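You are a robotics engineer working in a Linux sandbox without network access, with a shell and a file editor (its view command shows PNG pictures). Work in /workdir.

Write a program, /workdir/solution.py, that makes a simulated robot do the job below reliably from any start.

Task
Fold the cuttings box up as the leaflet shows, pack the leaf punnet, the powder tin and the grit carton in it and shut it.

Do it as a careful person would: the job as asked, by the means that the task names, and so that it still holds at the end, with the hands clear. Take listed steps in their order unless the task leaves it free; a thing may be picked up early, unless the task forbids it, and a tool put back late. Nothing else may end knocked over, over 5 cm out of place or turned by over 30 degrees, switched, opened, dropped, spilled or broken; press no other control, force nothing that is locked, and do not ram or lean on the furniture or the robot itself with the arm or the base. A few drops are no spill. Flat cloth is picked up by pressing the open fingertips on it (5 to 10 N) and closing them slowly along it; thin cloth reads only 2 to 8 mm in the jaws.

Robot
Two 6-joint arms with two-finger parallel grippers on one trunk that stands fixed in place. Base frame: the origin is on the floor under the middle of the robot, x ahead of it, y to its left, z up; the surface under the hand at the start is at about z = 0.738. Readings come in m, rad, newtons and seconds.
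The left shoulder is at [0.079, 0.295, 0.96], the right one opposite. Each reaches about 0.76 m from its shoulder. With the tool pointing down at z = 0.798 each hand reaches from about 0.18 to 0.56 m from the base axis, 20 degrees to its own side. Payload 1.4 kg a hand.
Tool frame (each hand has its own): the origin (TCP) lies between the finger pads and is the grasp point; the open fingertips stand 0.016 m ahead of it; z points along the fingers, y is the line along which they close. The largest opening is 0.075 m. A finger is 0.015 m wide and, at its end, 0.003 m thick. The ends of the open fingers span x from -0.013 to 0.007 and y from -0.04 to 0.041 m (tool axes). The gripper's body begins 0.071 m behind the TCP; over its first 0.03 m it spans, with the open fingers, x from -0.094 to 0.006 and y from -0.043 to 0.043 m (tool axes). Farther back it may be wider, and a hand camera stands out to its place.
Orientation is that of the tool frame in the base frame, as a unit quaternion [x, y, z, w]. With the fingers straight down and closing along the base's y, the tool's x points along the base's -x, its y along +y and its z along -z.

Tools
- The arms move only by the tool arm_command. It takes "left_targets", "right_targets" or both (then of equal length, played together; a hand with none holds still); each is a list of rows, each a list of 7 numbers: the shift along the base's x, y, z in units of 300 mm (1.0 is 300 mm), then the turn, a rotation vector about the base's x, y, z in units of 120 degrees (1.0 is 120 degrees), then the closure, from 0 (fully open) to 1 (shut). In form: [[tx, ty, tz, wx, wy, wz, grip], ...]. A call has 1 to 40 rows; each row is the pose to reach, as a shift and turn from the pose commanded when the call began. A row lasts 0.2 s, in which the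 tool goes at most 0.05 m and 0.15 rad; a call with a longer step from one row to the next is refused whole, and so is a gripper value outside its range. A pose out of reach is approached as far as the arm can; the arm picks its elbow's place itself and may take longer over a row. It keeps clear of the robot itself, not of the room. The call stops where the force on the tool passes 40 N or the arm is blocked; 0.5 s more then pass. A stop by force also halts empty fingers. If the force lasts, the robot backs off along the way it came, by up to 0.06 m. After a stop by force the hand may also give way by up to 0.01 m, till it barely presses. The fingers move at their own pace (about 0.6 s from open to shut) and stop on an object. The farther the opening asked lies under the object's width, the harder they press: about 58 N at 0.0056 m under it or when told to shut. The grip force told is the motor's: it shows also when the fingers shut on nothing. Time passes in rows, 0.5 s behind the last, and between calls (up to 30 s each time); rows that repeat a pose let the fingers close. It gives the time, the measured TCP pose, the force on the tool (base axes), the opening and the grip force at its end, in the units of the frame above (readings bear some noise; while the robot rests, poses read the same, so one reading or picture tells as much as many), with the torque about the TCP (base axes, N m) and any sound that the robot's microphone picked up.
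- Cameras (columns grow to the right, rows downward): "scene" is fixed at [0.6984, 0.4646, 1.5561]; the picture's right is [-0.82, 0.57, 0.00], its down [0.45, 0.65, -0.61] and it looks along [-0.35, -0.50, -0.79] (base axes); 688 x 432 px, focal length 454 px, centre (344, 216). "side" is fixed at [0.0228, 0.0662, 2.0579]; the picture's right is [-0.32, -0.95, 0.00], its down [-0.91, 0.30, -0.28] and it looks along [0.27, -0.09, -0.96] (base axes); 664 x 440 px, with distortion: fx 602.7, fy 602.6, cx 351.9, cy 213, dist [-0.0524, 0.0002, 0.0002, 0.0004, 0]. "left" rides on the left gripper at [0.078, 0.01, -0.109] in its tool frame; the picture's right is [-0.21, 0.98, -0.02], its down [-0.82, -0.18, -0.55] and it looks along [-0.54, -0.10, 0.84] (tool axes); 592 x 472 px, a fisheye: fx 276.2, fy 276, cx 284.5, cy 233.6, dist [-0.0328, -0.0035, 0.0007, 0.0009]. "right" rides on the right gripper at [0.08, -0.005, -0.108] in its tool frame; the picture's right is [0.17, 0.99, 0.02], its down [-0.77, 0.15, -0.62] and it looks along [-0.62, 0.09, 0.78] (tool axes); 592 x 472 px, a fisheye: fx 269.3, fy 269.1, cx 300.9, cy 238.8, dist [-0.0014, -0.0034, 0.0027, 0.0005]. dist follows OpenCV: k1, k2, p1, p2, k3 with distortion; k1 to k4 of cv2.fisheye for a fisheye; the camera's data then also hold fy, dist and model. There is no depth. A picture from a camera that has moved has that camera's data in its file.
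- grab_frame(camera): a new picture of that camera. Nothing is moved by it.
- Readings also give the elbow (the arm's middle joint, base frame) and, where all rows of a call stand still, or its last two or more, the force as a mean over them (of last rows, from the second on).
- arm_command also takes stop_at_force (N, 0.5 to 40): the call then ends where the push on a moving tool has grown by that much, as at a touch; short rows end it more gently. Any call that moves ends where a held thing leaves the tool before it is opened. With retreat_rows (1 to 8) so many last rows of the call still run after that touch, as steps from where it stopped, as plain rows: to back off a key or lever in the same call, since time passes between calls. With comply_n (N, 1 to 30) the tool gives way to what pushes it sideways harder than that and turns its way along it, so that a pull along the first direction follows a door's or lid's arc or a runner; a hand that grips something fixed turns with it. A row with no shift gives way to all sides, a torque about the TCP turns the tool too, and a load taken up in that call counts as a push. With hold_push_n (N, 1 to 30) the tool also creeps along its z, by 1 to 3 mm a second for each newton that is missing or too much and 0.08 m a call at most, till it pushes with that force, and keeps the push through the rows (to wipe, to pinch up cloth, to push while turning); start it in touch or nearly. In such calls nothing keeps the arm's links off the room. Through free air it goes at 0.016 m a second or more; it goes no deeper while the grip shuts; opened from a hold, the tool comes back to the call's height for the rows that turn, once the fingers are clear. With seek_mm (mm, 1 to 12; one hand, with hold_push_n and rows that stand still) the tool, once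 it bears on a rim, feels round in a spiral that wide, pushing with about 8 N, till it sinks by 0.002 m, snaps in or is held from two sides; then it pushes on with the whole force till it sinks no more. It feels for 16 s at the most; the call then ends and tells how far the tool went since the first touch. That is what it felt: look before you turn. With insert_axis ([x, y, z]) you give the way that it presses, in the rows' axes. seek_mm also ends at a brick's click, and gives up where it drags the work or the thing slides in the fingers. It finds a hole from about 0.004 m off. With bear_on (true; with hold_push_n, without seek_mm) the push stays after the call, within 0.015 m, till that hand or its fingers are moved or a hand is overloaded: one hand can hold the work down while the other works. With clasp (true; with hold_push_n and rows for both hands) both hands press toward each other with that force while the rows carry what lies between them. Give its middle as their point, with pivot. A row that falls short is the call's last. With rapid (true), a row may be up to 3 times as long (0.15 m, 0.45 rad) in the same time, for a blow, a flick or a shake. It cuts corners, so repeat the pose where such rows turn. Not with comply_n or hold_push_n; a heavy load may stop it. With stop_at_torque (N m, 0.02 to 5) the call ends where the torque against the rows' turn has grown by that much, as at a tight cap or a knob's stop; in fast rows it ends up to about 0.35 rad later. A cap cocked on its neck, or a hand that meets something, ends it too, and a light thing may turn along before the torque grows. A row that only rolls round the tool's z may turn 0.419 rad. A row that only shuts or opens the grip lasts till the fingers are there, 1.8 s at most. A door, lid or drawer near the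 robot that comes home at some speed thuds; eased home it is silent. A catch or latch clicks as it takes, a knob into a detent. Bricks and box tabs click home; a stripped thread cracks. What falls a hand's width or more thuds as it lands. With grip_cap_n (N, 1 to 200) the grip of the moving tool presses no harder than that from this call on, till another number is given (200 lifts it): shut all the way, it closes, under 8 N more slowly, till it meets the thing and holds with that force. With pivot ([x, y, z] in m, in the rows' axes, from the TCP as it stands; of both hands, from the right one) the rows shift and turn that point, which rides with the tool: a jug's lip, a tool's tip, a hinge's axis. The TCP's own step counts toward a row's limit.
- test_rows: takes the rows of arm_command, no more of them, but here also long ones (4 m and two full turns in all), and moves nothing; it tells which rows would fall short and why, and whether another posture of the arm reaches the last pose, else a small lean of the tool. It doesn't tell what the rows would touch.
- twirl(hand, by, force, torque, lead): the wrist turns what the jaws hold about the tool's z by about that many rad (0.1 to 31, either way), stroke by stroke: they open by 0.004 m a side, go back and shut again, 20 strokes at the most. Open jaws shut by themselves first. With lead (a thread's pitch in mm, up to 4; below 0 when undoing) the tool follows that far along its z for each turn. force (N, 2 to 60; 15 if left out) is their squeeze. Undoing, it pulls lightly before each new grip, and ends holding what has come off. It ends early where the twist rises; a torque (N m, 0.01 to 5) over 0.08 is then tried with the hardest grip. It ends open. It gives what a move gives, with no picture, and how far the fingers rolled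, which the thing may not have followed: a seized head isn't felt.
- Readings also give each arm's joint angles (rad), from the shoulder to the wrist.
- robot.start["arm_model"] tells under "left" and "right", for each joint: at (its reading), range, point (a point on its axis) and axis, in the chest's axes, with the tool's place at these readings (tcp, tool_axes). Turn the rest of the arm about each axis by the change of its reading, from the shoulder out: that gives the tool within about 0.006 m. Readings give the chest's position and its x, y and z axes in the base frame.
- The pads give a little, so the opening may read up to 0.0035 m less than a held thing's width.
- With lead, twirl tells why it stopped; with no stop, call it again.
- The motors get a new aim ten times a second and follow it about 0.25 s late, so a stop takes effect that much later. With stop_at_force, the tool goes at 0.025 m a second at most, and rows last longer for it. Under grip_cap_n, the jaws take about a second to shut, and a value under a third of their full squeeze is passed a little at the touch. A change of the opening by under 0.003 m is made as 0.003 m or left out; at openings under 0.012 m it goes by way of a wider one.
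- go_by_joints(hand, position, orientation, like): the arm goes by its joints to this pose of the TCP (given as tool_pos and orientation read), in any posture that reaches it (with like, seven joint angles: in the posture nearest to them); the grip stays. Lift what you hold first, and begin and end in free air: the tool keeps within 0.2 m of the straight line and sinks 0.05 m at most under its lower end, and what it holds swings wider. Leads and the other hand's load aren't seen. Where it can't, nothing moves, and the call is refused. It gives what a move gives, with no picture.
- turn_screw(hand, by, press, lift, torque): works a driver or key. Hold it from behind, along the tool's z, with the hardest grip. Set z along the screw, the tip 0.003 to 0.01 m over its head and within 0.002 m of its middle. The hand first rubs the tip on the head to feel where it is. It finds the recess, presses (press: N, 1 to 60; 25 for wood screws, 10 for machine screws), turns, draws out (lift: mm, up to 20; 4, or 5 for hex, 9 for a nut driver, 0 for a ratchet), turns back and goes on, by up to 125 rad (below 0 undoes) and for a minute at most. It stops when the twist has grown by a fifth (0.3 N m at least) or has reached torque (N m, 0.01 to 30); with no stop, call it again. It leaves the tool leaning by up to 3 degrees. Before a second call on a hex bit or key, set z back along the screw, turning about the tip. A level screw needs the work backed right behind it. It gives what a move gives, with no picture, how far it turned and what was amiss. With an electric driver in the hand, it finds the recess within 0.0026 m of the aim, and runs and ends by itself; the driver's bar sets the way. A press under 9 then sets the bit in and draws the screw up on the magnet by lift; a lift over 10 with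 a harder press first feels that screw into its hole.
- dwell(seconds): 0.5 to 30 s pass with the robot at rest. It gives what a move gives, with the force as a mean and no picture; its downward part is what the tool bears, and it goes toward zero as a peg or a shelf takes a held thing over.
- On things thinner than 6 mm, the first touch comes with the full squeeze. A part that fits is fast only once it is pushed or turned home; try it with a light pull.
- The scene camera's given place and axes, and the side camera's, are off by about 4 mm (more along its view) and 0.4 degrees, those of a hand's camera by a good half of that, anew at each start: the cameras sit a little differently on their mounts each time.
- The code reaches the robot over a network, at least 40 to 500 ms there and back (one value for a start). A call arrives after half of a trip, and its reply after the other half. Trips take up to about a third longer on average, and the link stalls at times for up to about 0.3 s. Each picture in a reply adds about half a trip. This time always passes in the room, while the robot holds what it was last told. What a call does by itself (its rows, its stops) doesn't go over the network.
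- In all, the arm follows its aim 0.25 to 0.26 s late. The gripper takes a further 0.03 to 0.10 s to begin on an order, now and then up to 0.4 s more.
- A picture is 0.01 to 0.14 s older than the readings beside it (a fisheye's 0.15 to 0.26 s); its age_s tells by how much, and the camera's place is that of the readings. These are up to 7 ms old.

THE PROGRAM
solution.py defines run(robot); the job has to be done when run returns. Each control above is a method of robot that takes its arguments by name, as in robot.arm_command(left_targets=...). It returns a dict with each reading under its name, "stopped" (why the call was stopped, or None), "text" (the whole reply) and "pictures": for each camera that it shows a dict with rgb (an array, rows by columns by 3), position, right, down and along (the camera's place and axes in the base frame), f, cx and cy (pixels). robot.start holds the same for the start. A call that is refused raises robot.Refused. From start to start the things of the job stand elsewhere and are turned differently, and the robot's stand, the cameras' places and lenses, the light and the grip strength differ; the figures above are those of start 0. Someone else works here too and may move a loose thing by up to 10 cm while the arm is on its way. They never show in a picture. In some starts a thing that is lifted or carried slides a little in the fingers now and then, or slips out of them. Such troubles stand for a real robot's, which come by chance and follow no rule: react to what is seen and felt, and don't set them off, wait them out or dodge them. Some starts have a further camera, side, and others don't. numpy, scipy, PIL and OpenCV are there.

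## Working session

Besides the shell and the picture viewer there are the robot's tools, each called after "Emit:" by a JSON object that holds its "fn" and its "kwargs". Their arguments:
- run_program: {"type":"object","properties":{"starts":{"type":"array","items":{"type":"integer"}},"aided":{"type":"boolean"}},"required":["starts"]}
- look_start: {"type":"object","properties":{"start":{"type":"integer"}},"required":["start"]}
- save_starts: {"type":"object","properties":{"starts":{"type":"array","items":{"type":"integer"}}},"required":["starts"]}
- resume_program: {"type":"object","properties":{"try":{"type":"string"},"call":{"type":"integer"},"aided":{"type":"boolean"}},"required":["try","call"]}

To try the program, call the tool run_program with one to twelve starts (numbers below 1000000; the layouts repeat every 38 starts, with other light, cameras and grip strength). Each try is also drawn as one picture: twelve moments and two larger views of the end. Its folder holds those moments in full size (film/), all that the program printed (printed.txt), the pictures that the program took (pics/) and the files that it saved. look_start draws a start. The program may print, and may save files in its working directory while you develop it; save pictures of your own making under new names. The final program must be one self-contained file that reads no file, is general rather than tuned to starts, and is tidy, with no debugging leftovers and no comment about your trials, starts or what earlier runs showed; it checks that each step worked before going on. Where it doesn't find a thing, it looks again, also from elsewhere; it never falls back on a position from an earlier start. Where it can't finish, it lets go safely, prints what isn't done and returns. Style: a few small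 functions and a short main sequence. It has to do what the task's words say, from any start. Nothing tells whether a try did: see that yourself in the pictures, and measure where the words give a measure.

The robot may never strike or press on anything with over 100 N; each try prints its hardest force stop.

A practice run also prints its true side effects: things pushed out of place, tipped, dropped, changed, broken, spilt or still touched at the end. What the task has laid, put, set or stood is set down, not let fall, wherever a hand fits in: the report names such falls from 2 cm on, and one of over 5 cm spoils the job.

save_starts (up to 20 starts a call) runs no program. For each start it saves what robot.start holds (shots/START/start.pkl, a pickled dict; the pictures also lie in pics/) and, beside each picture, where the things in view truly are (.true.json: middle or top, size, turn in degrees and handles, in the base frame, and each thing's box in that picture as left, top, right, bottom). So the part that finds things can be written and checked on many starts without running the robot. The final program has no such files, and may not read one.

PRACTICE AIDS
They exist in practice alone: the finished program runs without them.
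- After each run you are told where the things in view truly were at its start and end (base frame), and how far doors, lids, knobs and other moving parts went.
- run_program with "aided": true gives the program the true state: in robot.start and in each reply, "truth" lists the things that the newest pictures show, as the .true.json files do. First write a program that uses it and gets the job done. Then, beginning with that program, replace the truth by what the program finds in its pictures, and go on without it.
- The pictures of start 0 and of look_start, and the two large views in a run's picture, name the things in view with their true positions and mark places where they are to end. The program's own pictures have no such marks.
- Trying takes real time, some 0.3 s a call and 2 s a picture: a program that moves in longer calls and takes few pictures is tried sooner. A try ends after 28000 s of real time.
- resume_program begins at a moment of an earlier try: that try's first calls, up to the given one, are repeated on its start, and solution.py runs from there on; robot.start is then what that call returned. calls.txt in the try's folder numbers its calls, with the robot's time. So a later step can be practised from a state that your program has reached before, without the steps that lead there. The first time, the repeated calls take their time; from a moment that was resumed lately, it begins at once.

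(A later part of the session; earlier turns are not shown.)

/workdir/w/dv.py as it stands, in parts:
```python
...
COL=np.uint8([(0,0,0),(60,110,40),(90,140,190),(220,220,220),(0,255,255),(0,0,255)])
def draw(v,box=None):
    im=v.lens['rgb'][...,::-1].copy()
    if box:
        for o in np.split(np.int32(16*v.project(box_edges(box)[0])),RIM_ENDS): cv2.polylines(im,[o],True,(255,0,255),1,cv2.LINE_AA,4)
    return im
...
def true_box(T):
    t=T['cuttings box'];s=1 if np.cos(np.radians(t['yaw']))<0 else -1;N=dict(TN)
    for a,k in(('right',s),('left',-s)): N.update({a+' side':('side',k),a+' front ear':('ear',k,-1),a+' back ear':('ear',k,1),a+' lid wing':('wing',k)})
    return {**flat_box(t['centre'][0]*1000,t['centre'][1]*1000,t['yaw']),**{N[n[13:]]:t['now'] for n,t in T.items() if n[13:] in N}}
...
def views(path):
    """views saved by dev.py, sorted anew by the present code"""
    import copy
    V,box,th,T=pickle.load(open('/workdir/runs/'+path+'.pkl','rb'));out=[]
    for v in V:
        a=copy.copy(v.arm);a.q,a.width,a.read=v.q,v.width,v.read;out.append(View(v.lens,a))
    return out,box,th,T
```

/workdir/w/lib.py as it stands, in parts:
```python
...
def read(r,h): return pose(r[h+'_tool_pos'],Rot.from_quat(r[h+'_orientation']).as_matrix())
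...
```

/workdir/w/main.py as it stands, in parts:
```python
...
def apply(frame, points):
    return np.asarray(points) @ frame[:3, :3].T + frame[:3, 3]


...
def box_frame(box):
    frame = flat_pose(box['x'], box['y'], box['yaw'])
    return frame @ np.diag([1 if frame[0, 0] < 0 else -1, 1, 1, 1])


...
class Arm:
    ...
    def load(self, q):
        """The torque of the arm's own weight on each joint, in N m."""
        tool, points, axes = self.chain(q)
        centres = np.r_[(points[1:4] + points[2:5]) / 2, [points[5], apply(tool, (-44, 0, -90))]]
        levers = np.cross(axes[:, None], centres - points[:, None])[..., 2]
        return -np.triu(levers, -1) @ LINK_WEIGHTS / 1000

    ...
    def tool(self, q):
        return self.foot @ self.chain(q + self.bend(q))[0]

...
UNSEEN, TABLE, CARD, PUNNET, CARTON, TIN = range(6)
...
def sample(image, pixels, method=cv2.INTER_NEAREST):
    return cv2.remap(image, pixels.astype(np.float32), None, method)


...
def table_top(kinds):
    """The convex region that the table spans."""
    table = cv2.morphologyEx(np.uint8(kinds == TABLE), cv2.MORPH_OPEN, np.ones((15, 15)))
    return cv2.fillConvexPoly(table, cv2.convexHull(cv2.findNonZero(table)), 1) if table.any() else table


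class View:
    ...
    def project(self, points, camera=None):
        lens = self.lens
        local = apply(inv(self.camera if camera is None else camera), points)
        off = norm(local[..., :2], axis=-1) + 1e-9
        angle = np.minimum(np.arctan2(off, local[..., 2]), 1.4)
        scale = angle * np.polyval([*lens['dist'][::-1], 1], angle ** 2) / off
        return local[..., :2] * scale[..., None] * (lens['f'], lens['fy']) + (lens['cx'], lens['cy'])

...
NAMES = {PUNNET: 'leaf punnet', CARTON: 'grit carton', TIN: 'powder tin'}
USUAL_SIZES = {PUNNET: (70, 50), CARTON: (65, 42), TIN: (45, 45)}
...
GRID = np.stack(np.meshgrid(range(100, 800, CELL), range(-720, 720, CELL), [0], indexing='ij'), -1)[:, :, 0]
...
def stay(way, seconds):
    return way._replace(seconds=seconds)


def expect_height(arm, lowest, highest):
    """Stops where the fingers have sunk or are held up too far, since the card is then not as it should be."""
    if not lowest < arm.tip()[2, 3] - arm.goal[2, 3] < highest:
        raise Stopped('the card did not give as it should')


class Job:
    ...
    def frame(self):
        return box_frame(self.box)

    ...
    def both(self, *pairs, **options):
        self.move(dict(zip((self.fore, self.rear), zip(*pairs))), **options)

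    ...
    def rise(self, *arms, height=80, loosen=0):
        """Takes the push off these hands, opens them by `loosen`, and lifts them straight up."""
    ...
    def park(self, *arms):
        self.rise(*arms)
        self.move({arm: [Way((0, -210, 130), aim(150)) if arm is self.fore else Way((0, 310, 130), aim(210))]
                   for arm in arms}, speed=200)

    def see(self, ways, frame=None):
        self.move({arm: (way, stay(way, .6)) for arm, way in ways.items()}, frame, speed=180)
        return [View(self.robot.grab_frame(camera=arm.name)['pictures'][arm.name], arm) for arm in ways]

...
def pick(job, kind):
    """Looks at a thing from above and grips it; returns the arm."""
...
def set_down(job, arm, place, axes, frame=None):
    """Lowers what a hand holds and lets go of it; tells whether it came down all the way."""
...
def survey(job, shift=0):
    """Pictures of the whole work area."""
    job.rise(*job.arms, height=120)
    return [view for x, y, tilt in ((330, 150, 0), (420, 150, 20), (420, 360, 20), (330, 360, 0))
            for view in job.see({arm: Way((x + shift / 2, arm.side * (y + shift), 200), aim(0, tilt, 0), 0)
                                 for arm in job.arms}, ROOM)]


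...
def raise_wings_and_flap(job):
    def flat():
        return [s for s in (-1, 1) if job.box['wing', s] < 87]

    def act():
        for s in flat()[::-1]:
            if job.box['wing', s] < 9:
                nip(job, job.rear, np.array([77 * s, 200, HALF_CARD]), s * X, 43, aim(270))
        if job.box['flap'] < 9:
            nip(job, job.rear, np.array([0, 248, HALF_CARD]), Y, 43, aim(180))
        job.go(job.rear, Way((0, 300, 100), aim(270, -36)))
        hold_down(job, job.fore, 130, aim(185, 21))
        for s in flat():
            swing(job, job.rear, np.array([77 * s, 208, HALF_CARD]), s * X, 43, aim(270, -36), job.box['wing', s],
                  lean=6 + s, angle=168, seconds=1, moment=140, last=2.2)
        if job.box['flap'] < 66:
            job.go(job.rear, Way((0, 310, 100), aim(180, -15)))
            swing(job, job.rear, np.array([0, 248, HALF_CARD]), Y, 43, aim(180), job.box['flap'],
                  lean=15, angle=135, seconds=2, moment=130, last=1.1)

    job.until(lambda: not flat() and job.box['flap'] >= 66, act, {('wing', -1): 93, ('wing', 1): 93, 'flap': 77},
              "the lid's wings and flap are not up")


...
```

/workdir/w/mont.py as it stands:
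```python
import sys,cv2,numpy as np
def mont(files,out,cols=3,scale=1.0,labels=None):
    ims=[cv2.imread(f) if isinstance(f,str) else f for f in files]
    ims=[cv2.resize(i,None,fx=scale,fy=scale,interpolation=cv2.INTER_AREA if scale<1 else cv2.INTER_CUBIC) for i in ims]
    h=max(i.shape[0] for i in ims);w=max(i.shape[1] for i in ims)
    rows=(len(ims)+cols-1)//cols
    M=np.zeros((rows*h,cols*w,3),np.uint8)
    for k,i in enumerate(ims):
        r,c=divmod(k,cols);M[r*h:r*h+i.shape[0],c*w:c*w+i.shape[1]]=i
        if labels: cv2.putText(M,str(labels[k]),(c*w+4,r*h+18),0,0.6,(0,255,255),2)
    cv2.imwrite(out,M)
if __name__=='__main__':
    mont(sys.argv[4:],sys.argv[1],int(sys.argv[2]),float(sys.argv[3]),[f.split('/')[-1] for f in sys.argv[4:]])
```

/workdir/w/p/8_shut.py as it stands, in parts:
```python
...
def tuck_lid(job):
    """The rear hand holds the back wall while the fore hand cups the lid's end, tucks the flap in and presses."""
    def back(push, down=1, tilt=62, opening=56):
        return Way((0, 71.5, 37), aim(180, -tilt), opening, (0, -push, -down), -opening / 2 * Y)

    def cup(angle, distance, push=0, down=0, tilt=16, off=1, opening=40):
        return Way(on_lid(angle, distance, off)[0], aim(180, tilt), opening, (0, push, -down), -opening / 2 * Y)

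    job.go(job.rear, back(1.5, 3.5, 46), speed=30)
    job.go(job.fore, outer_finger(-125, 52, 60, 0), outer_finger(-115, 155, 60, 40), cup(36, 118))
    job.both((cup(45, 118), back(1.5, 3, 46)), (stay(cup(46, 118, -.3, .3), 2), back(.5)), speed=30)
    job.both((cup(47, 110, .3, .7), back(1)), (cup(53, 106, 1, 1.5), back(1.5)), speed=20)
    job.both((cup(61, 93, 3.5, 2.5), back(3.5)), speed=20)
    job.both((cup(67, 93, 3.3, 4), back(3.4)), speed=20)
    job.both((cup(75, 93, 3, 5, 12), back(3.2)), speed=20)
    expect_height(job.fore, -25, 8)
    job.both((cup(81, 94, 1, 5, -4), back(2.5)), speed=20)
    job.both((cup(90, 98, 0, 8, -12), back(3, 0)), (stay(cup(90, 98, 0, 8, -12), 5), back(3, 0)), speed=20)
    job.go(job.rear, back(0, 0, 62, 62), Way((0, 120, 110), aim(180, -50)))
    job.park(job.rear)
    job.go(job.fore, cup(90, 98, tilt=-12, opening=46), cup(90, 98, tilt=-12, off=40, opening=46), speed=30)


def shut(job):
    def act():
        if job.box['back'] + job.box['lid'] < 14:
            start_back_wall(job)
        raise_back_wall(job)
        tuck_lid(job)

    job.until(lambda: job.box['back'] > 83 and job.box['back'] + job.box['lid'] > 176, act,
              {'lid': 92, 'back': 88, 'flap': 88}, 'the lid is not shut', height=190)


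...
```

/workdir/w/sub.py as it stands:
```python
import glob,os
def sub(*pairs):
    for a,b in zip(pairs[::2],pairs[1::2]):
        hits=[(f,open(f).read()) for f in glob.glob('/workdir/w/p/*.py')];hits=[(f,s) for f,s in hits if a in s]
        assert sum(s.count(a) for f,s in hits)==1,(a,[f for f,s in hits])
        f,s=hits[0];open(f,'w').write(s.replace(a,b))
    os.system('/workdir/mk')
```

View /workdir/runs/069_start12/film.png

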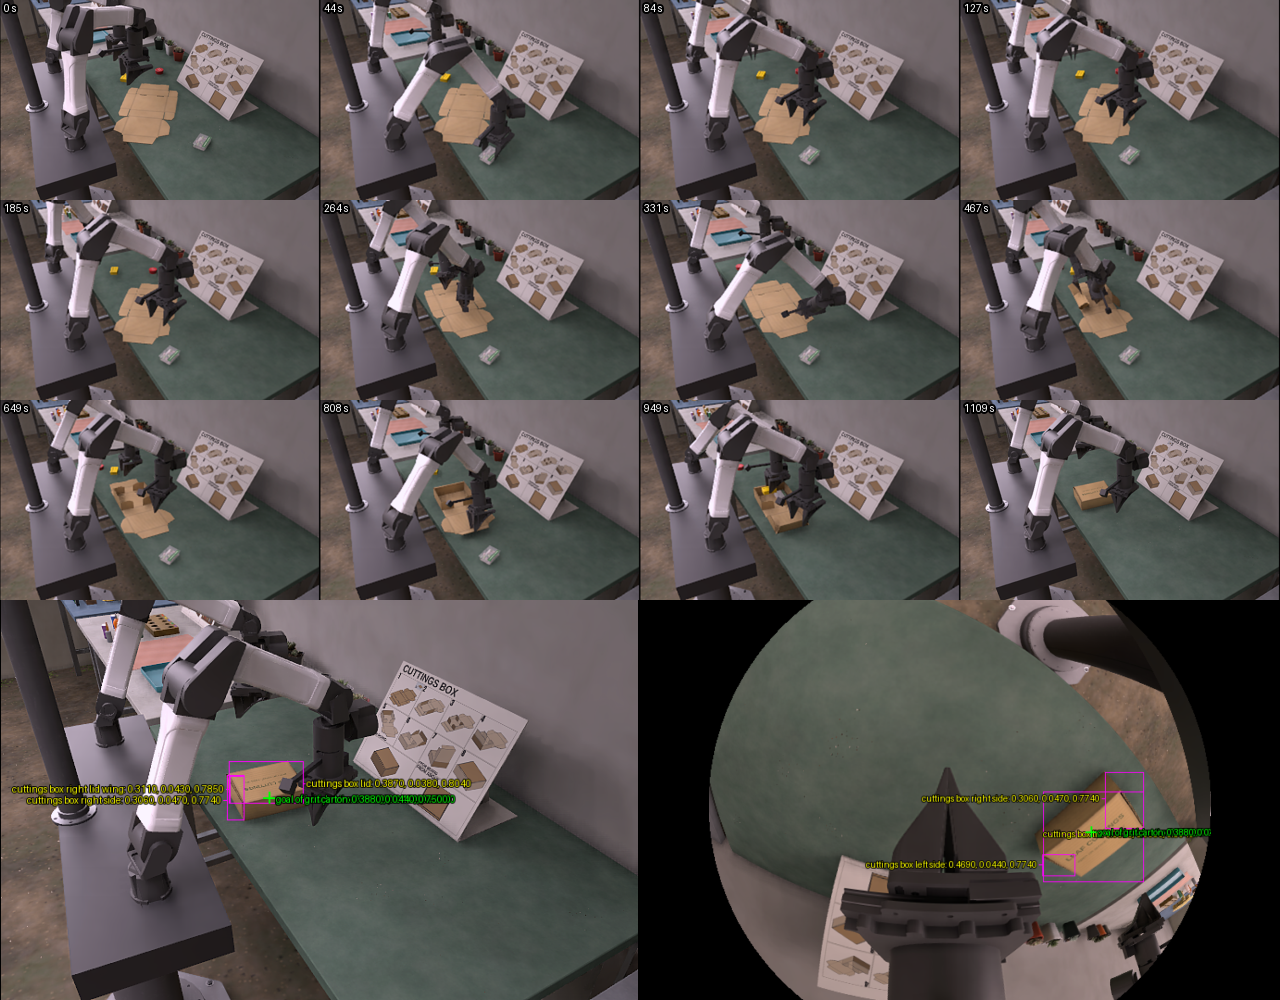

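```bash
cd /workdir/w; cat > fin.py <<'P'
import sys,glob,re,pickle
from dv import *
for d in sorted(sum((glob.glob(f'/workdir/runs/{r}_*') for r in sys.argv[1:]),[])):
    L=open(d+'/log.txt').read()
    if 'back wall up and lid shut\n' not in L: continue
    out=[]
    for n in re.findall(r'LOOK (\d+)',L.split('back wall up and lid shut\n')[1]):
        j,_,T,G=pickle.load(open(f'{d}/st/{n}.pkl','rb'));b=j['box'];t=true_box(T)
        dz=1000*(T['cuttings box lid']['centre'][2]-T['cuttings box']['centre'][2])
        out.append(f"seen {b['back']:.1f}+{b['lid']:.1f}={b['back']+b['lid']:.1f} true {t['lid']:.1f} tot {180-np.degrees(np.arcsin(min(1,(dz-51)/64))):.1f} flap {t['flap']:.0f}")
    print(d[14:],' | '.join(out))
P
python3 fin.py 068 069
```

```text
068_start2 seen 33.9+70.4=104.3 true 51.6 tot 127.2 flap 46 | seen 86.9+90.7=177.6 true 95.1 tot 183.6 flap 85
068_start4 seen 86.9+96.0=183.0 true 91.4 tot 179.1 flap 88
068_start5 seen 87.0+90.8=177.8 true 92.7 tot 180.9 flap 87
068_start6 seen 87.7+90.6=178.3 true 92.5 tot 180.0 flap 87
068_start7 seen 86.9+91.1=178.1 true 92.1 tot 180.0 flap 88
069_start10 seen 86.6+91.2=177.8 true 92.6 tot 180.0 flap 87
069_start11 seen 87.6+91.2=178.8 true 93.0 tot 180.0 flap 87
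069_start12 seen 86.1+90.0=176.0 true 88.8 tot 176.4 flap 90
069_start3 seen 87.2+90.9=178.1 true 92.9 tot 180.0 flap 87
069_start8 seen 49.9+53.0=102.9 true 51.8 tot 127.2 flap 80 | seen 86.3+89.1=175.4 true 88.6 tot 175.5 flap 90 | seen 86.5+89.2=175.7 true 88.9 tot 176.4 flap 90 | seen 86.9+88.8=175.7 true 88.7 tot 176.4 flap 90 | seen 87.6+96.0=183.6 true 92.6 tot 180.0 flap 87
069_start9 seen 49.3+53.4=102.7 true 51.5 tot 127.2 flap 79 | seen 86.3+85.5=171.8 true 84.8 tot 171.9 flap 92 | seen 87.4+90.6=178.0 true 94.4 tot 181.8 flap 85
```

```bash
cd /workdir/w; python3 - <<'P'
from sub import sub
s=open('p/8_shut.py').read()
a=s.index("    job.both((cup(61, 93, 3.5");b=s.index("def shut(job)")
sub(s[a:b],'''    job.both((cup(61, 95, 2.8, 2.5), back(2.8)), speed=20)
    job.both((cup(67, 95, 2.6, 4), back(2.7)), speed=20)
    job.both((cup(75, 95, 2.3, 5, 12), back(2.6)), speed=20)
    expect_height(job.fore, -25, 8)
    job.both((cup(78, 95, 1.5, 5, 12), back(2.5)), (cup(79, 95, .5, 4, 8, opening=52), back(2.5)), speed=20)
    job.both((cup(83, 96, 0, 4, -8, opening=52), back(2.5)), speed=20)
    home = cup(90, 98, 0, 8, -12, opening=52)
    job.both((home, back(3, 0)), (stay(home, 12), back(3, 0)), speed=20)
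    job.go(job.rear, back(0, 0, 62, 62), Way((0, 120, 110), aim(180, -50)))
    job.park(job.rear)
    job.go(job.fore, stay(cup(90, 98, tilt=-12, opening=58), 2), cup(90, 98, tilt=-12, off=40, opening=58), speed=30)


''',"job.box['lid'] > 176,","job.box['lid'] > 176.8,",
"angle=135, seconds=2","angle=127, seconds=2","if job.box['flap'] < 66:","if job.box['flap'] < 63:","job.box['flap'] >= 66","job.box['flap'] >= 63")
P
cd ..; W=230 ./lg 069_start12 24 62 | cut -c1-210 | grep -v "survey\|pick:6[67][0-9] .*130\]"
```

```text
24 set_down:694 K[-139 350 54] w58.8
25 set_aside:708 K[-139 350 80] w68.7
28 pick:673 F[176 -212 100] w75.0
29 pick:674 F[176 -212 70] off[2 2 -3] w75.0
THINGS 30 carton [414. 253.] 66x44 err[ 1. -3.] 0deg;
31 pick:679 F[172 -211 7] off[2 3 -2] w65.9
32 pick:681 F[172 -211 7] off[2 3 -2] w40.2
33 set_aside:705 F[257 -284 43] off[-20 17 0] w12.7 |   carton=[400 297  10] !! stopped in row 7 (left hand): the held thing left the tool; the commanded pose is now the measured one
34 set_aside:705 F[257 -284 43] w0.0 K[-85 304 130] off[0 -1 2] w68.7
35 set_down:690 F[257 -284 27] off[2 1 -2] w0.0
36 set_down:691 F[257 -284 5] off[4 2 -2] w0.0
37 set_down:694 F[257 -284 55] w6.0
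38 set_aside:708 F[257 -284 80] off[0 -2 1] w16.0
39 settle:0 left [-0.6 -0.  -2.1] | None
41 settle:0 right [ 0.3 -0.8  1. ] | None
43 pick:673 F[172 -211 100] off[-1 -2 -1] w74.8
44 pick:674 F[172 -211 70] off[0 2 -3] w74.8
THINGS 45 carton [401. 294.] 66x43 err[ 1. -3.] -2deg;
48 pick:673 F[204 -239 100] off[1 1 -2] w74.8
49 pick:674 F[204 -239 70] off[1 1 -4] w74.8
THINGS 50 carton [401. 295.] 66x44 err[ 2. -2.] -1deg; er tin [621. 248.] 52x46 err[ 3. -2.] 87deg;
51 pick:679 F[204 -240 7] off[2 0 -2] w65.8
52 pick:681 F[204 -240 7] off[2 0 -2] w40.2
53 set_aside:705 F[257 -284 43] off[-18 15 -2] w21.7 |   carton=[397 305  10] !! stopped in row 5 (left hand): the held thing left the tool; the commanded pose is now the measured one
54 set_aside:705 F[257 -284 43] w0.0 K[-85 304 130] off[-1 -2 2] w68.7
55 set_down:690 F[257 -284 27] off[2 1 0] w0.0
56 set_down:691 F[257 -284 5] off[3 1 -2] w0.0
57 set_down:694 F[257 -284 55] off[0 -2 0] w6.0
58 set_aside:708 F[257 -284 80] w16.0
59 settle:0 left [-0.6 -0.6 -2.3] | None
61 settle:0 right [ 0.3 -0.5  1. ] | None
```

```bash
cd /workdir; f(){ W=230 ./lg $1 $2 $3 | cut -c1-170 | grep -v "survey\|packed:\|pick:6[67][0-9] .*\(130\|100\)\]\|set_down"; }; f 069_start10 272 345 | grep -v "pick:67"; echo; f 069_start8 211 278 | grep "THINGS\|pick:681"; grep -A14 "survey" runs/069_start{9,11}/log.txt | grep "THINGS [23]" | cut -c1-200
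```

```text
THINGS 274 carton [380. 359.] 63x43 err[-1.  1.] 0deg;
276 pick:681 K[3 404 7] off[2 0 -1] w40.8 |   carton=[380 357  10]
277 put_in:1043 K[5 404 45] w40.8 |   carton=[381 357  48]
278 put_in:1044 K[31 -19 78] off[-23 274 -1] w18.6 |   carton=[378 278  10] !! stopped in row 8 (left hand): the held thing left the tool; the commanded pose is now the m
279 put_in:1044 K[31 -19 78] w0.0 F[15 -275 130] off[2 0 0] w75.1
281 settle:0 left [ 0.3 -0.7  0.7] | None
282 settle:0 right [-0.5  0.2 -1.3] | None
THINGS 285 punnet [414. -42.] 74x54 err[1. 1.] 1deg;
THINGS 298 punnet [416. -40.] 70x50 err[3. 3.] 1deg; carton [377. 277.] 66x47 err[-1. -1.] 4deg; er tin [483. 390.] 47x45 err[-1. -0.] -30deg;
THINGS 303 carton [377. 278.] 65x42 err[-1. -0.] 1deg; er tin [482. 391.] 47x45 err[-2.  0.] 10deg;
305 pick:681 K[5 323 7] off[2 0 -2] w40.8
306 put_in:1043 K[7 323 45] w40.8 |   carton=[379 276  48]
307 put_in:1044 K[31 -19 78] off[2 1 -2] w40.8 |   carton=[349 -64  82]
THINGS 314 punnet [412. -41.] 72x54 err[-1.  2.] 1deg; carton [349. -63.] 64x44 err[-0.  1.] 1deg;
THINGS 319 er tin [484. 392.] 46x45 err[-1.  1.] -30deg;
321 pick:681 K[-100 439 7] off[2 0 -3] w44.8 |  der tin=[484 392  12]
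322 put_in:1043 K[-98 439 45] off[-1 2 -1] w44.8 |  der tin=[486 393  50]
323 put_in:1044 K[31 33 78] off[2 -1 0] w44.8 |  der tin=[347 -15  86]
THINGS 330 punnet [412. -41.] 72x54 err[-1.  2.] 1deg; carton [349. -61.] 64x48 err[-0.  3.] 1deg;
THINGS 343 punnet [416. -40.] 70x50 err[3. 3.] 1deg; carton [352. -60.] 62x42 err[3. 4.] 1deg; er tin [344. -12.] 54x38 err[-3.  3.] -80deg;
344 look:626 K[53 405 200] off[2 0 0] w0.0 F[45 -315 200] off[3 0 -2] w0.0
345 look:626 K[0 225 130] w0.0 F[0 -75 130] w0.0

THINGS 216 punnet [303. 390.] 70x51 err[3. 1.] 0deg;
218 pick:681 K[87 428 7] off[5 -11 13] w10.4 |   punnet=[268 365  10]
THINGS 224 punnet [270. 364.] 70x50 err[ 3. -0.] 0deg;
THINGS 229 punnet [269. 364.] 70x51 err[2. 0.] 1deg;
231 pick:681 K[120 401 7] off[4 1 -1] w49.4
THINGS 240 punnet [415. -43.] 68x52 err[1. 0.] 1deg;
THINGS 245 carton [510. 320.] 61x42 err[ 2. -0.] 0deg;
247 pick:681 K[-121 363 7] off[3 0 -3] w40.6 |   carton=[507 322  10]
THINGS 256 punnet [415. -44.] 71x51 err[ 2. -0.] -3deg; carton [357. -13.] 52x40 err[ 8. -0.] 1deg;
THINGS 261 er tin [ 401. -397.] 48x48 err[-1. -1.] -74deg;
263 pick:681 F[-30 -356 7] off[2 0 -2] w47.5
THINGS 272 punnet [416. -43.] 71x50 err[ 2. -0.] -4deg; carton [358. -12.] 50x38 err[9. 1.] 1deg; er tin [346. -62.] 50x50 err[-1.  1.] 1deg;
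runs/069_start9/log.txt-THINGS 283 punnet [444.  38.] 66x50 err[ 5. -1.] -0deg; carton [376.  19.] 66x44 err[4. 2.] -1deg; er tin [383. 358.] 43x40 err[3. 1.] 21deg;
runs/069_start9/log.txt-THINGS 288 er tin [382. 357.] 42x40 err[ 2. -0.] 39deg;
runs/069_start11/log.txt-THINGS 297 punnet [423.  38.] 70x48 err[ 2. -2.] -0deg; carton [358.  14.] 70x46 err[3. 2.] -0deg; er tin [412. 459.] 46x44 err[ 2. -1.] -40deg;
runs/069_start11/log.txt-THINGS 302 er tin [412. 460.] 46x46 err[ 2. -0.] 50deg;
runs/069_start11/log.txt-THINGS 326 punnet [423.  39.] 68x48 err[ 2. -1.] -0deg; carton [358.  13.] 70x44 err[3. 1.] -0deg; er tin [350.  64.] 59x49 err[-4.  2.] 48deg;
```

```bash
cd /workdir/w; cat dv.py t6.py; grep -B1 "^THINGS" ../runs/069_start{9,10,11}/log.txt | grep -A1 packed | grep THINGS | cut -c1-150
```

```text
"""dev helpers"""
from main import *
from cam import load,boxframe
from mont import mont
import pickle,time
np.set_printoptions(suppress=True,linewidth=200,precision=2)
COL=np.uint8([(0,0,0),(60,110,40),(90,140,190),(220,220,220),(0,255,255),(0,0,255)])
def draw(v,box=None):
    im=v.lens['rgb'][...,::-1].copy()
    if box:
        for o in np.split(np.int32(16*v.project(box_edges(box)[0])),RIM_ENDS): cv2.polylines(im,[o],True,(255,0,255),1,cv2.LINE_AA,4)
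    return im
TN={'front wall':'front','wall top':'top','inner wall':'inner','back wall':'back','lid':'lid','lid flap':'flap'}
def things(tr): return {t['name']:t for t in (tr['things'] if isinstance(tr,dict) else tr)}
def true_box(T):
    t=T['cuttings box'];s=1 if np.cos(np.radians(t['yaw']))<0 else -1;N=dict(TN)
    for a,k in(('right',s),('left',-s)): N.update({a+' side':('side',k),a+' front ear':('ear',k,-1),a+' back ear':('ear',k,1),a+' lid wing':('wing',k)})
    return {**flat_box(t['centre'][0]*1000,t['centre'][1]*1000,t['yaw']),**{N[n[13:]]:t['now'] for n,t in T.items() if n[13:] in N}}
def short(k): return k if isinstance(k,str) else k[0]+''.join('+-'[v<0] for v in k[1:])
def show(b,ref=None,tol=.5): return ' '.join(f'{short(k)}={v:.0f}'+(f'({ref[k]:.0f})' if ref else '') for k,v in b.items() if abs(v-(ref[k] if ref else 0))>tol)
def views(path):
    """views saved by dev.py, sorted anew by the present code"""
    import copy
    V,box,th,T=pickle.load(open('/workdir/runs/'+path+'.pkl','rb'));out=[]
    for v in V:
        a=copy.copy(v.arm);a.q,a.width,a.read=v.q,v.width,v.read;out.append(View(v.lens,a))
    return out,box,th,T
from dv import *
import sys
I=[]
for p in sys.argv[1:]:
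    for v in views(p)[0]: I+=[np.r_[draw(v),COL[v.kinds]]]
cv2.imwrite('/tmp/a.png',cv2.resize(np.concatenate(I,1),None,fx=.75,fy=.75,interpolation=cv2.INTER_AREA))
../runs/069_start9/log.txt:THINGS 254 punnet [440.  39.] 68x50 err[1. 0.] -0deg;
../runs/069_start9/log.txt:THINGS 270 punnet [440.  39.] 68x50 err[1. 0.] -0deg;
../runs/069_start9/log.txt:THINGS 299 punnet [440.  39.] 68x50 err[1. 0.] -0deg; er tin [371.  65.] 44x44 err[-1.  1.] 76deg;
../runs/069_start10/log.txt:THINGS 269 punnet [414. -43.] 72x54 err[ 1. -0.] 1deg;
../runs/069_start10/log.txt:THINGS 285 punnet [414. -42.] 74x54 err[1. 1.] 1deg;
../runs/069_start10/log.txt:THINGS 314 punnet [412. -41.] 72x54 err[-1.  2.] 1deg; carton [349. -63.] 64x44 err[-0.  1.] 1deg;
../runs/069_start10/log.txt:THINGS 330 punnet [412. -41.] 72x54 err[-1.  2.] 1deg; carton [349. -61.] 64x48 err[-0.  3.] 1deg;
../runs/069_start11/log.txt:THINGS 268 punnet [422.  39.] 68x50 err[ 1. -1.] -0deg;
../runs/069_start11/log.txt:THINGS 284 punnet [422.  39.] 68x50 err[ 1. -1.] -0deg;
../runs/069_start11/log.txt:THINGS 313 punnet [421.  39.] 68x52 err[ 0. -1.] -0deg;
```

```bash
cd /workdir/w; cat > t11.py <<'P'
from dv import *
import sys
I=[]
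for p in sys.argv[1:]:
    V,box,th,T=views(p);v=V[0]
    g=apply(box_frame(box),np.stack(np.meshgrid(np.arange(-100,100,.8),np.arange(-90,90,.8),[21]),-1)[:,:,0]);px=v.project(g)
    I.append(np.r_[sample(draw(v),px),COL[sample(v.kinds,px)]])
cv2.imwrite('/tmp/a.png',np.concatenate(I,1))
P
python3 t11.py 069_start9/v/270 069_start9/v/299 069_start10/v/330 069_start11/v/313 069_start8/v/272
```

```text
(no output)
```

View /tmp/a.png

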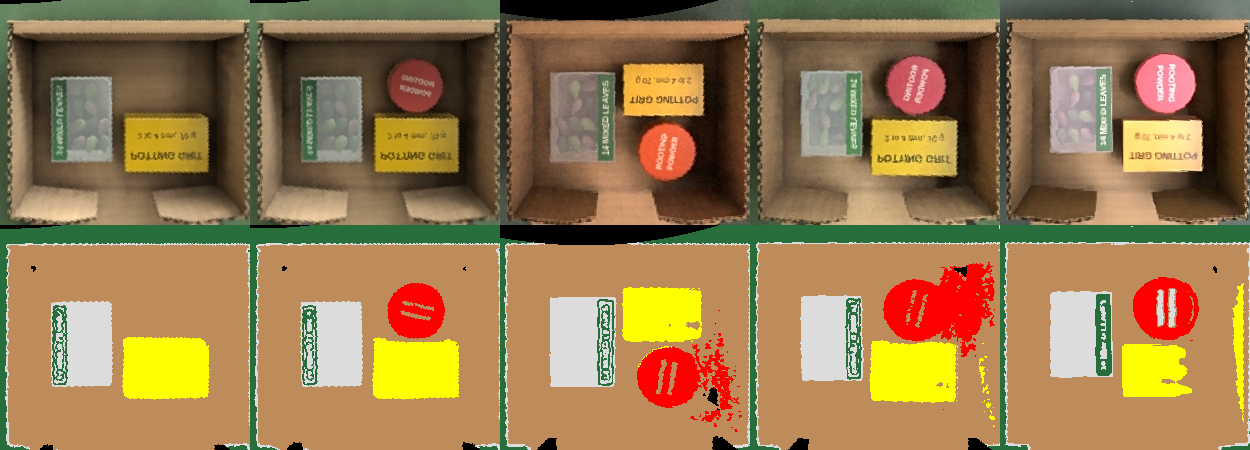

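```bash
cd /workdir/w; cat > t12.py <<'P'
"""re-run find_things on all saved views of runs; report misses and errors"""
from dv import *
import sys,glob,re,inspect,types
from multiprocessing import Pool
def one(a):
    d,n,kind=a;V=[]
    for m in ((n-9,n-6,n-3,n) if kind=='s' else (n,)):
        v,box,th,T=views(f'{d}/v/{m}');V+=v
    F=find_things(V) if len(inspect.signature(find_things).parameters)==1 else find_things(types.SimpleNamespace(box=box,frame=box_frame(box)),V)
    out=[]
    for k,name in NAMES.items():
        c=1000*np.array(T[name]['centre']);tip=(V[0].arm.tool(V[0].q))[:3,3]
        want=kind=='s' or norm((c-(tip if kind=='p' else box_frame(box)[:3,3]))[:2])<(25 if kind=='p' else 70)
        if want: out.append((kind,name,d,n,norm((F[k].place-c)[:2]) if k in F else 99,F[k].length/USUAL_SIZES[k][0] if k in F else 0,F[k].width/USUAL_SIZES[k][1] if k in F else 0))
    return out
if __name__=='__main__':
    J=[]
    for d in sorted(sum((glob.glob(f'/workdir/runs/{r}_*') for r in sys.argv[1:]),[])):
        L=open(d+'/log.txt').read().split('\n')
        for a,b in zip(L,L[1:]):
            if b.startswith('THINGS') and not a.startswith('CAL'): J.append((d[14:],int(b.split()[1]),'b' if 'at[0 40 110]' in a else 's' if ' 200]' in a else 'p'))
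    R=sum(Pool(6).map(one,J),[])
    for kind in 'pbs':
        for name in NAMES.values():
            r=[x for x in R if x[:2]==(kind,name)];e=np.array([x[4:] for x in r if x[4]<99])
            if len(e): print(kind,name,len(r),'err',np.percentile(e[:,0],[50,90]).round(1),'size',e[:,1:].min(0),e[:,1:].max(0),[(x[2],x[3],round(x[4])) for x in r if x[4]>6])
P
python3 t12.py 068 069; python3 - <<'P'
from sub import sub
sub("TABLE: green & even, TIN: (red > .4) & (red > yellow),\n","TABLE: green & even,\n             TIN: (red > yellow) & ((red > .65) | (red > .4) & (rgb[..., 0] - rgb[..., 1] > 55)),\n",
"def find_things(views):","def find_things(job, views):",
"    found = {}\n","    found, region = {}, table_top(feet) | (norm(GRID - job.frame[:3, 3], axis=-1) < 100)\n",
"top & foot & table_top(feet)","top & foot & region",
"find_things(job.see({arm","find_things(job, job.see({arm","find_things(survey(job, 25","find_things(job, survey(job, 25",
"update(find_things(views))","update(find_things(job, views))","find_things(job.see({job.fore","find_things(job, job.see({job.fore","find_things(survey(job))","find_things(job, survey(job))")
P
python3 t12.py 068 069
```

```text
p leaf punnet 17 err [2.2 3.7] size [0.94 0.95] [1.06 1.07] []
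p grit carton 20 err [2.5 3.3] size [0.92 0.97] [1.12 1.13] []
p powder tin 24 err [1.9 3.5] size [0.9  0.89] [1.07 1.07] []
b leaf punnet 34 err [1.2 1.9] size [0.91 0.96] [1.09 1.12] []
b grit carton 22 err [1.9 8.3] size [0.74 0.9 ] [1.05 1.18] [('068_start5', 273, 8), ('068_start5', 289, 8), ('069_start11', 284, 99), ('069_start11', 313, 99), ('069_start8', 256, 8), ('069_start8', 272, 9), ('069_start9', 270, 99), ('069_start9', 299, 99)]
b powder tin 11 err [1.5 4. ] size [0.98 0.89] [1.47 1.11] [('068_start5', 289, 11), ('069_start10', 330, 99), ('069_start11', 313, 99)]
s leaf punnet 5 err [4.2 4.5] size [0.94 0.96] [1. 1.] []
s grit carton 5 err [3.4 4.5] size [0.95 1.  ] [1.08 1.12] []
s powder tin 5 err [2.6 4.3] size [0.96 0.84] [1.32 1.1 ] []
p leaf punnet 17 err [2.2 3.7] size [0.94 0.95] [1.06 1.07] []
p grit carton 20 err [2.5 3.3] size [0.92 0.97] [1.12 1.13] []
p powder tin 24 err [2.6 3.3] size [0.89 0.86] [1.05 1.05] []
b leaf punnet 34 err [1.2 1.9] size [0.91 0.96] [1.09 1.12] []
b grit carton 22 err [1.2 8.2] size [0.74 0.9 ] [1.08 1.18] [('068_start5', 273, 8), ('068_start5', 289, 8), ('069_start8', 256, 8), ('069_start8', 272, 9)]
b powder tin 11 err [1.7 2.5] size [0.89 0.83] [1.11 1.08] []
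s leaf punnet 5 err [4.2 4.5] size [0.94 0.96] [1. 1.] []
s grit carton 5 err [3.4 5. ] size [0.95 1.05] [1.08 1.12] []
s powder tin 5 err [2.4 3.3] size [0.92 0.8 ] [1.07 0.98] []
```

```bash
cd /workdir/w; python3 - <<'P'
from sub import sub
sub("(red > .65)","(red > .58)",'''    for _ in range(4):
        arm = pick(job, kind)''','''    for _ in range(8):
        arm = pick(job, kind)''','''        for _ in range(4):
            put_in''','''        for _ in range(8):
            put_in''','''        kept = arm.width > width - 8
        set_down(job, arm, end, axes, ROOM)
        job.rise(arm, loosen=10)
        if kept:
''','''        if arm.width > width - 8:
            set_down(job, arm, end, axes, ROOM)
            job.rise(arm, loosen=10)
''')
P
```

```text
(no output)
```

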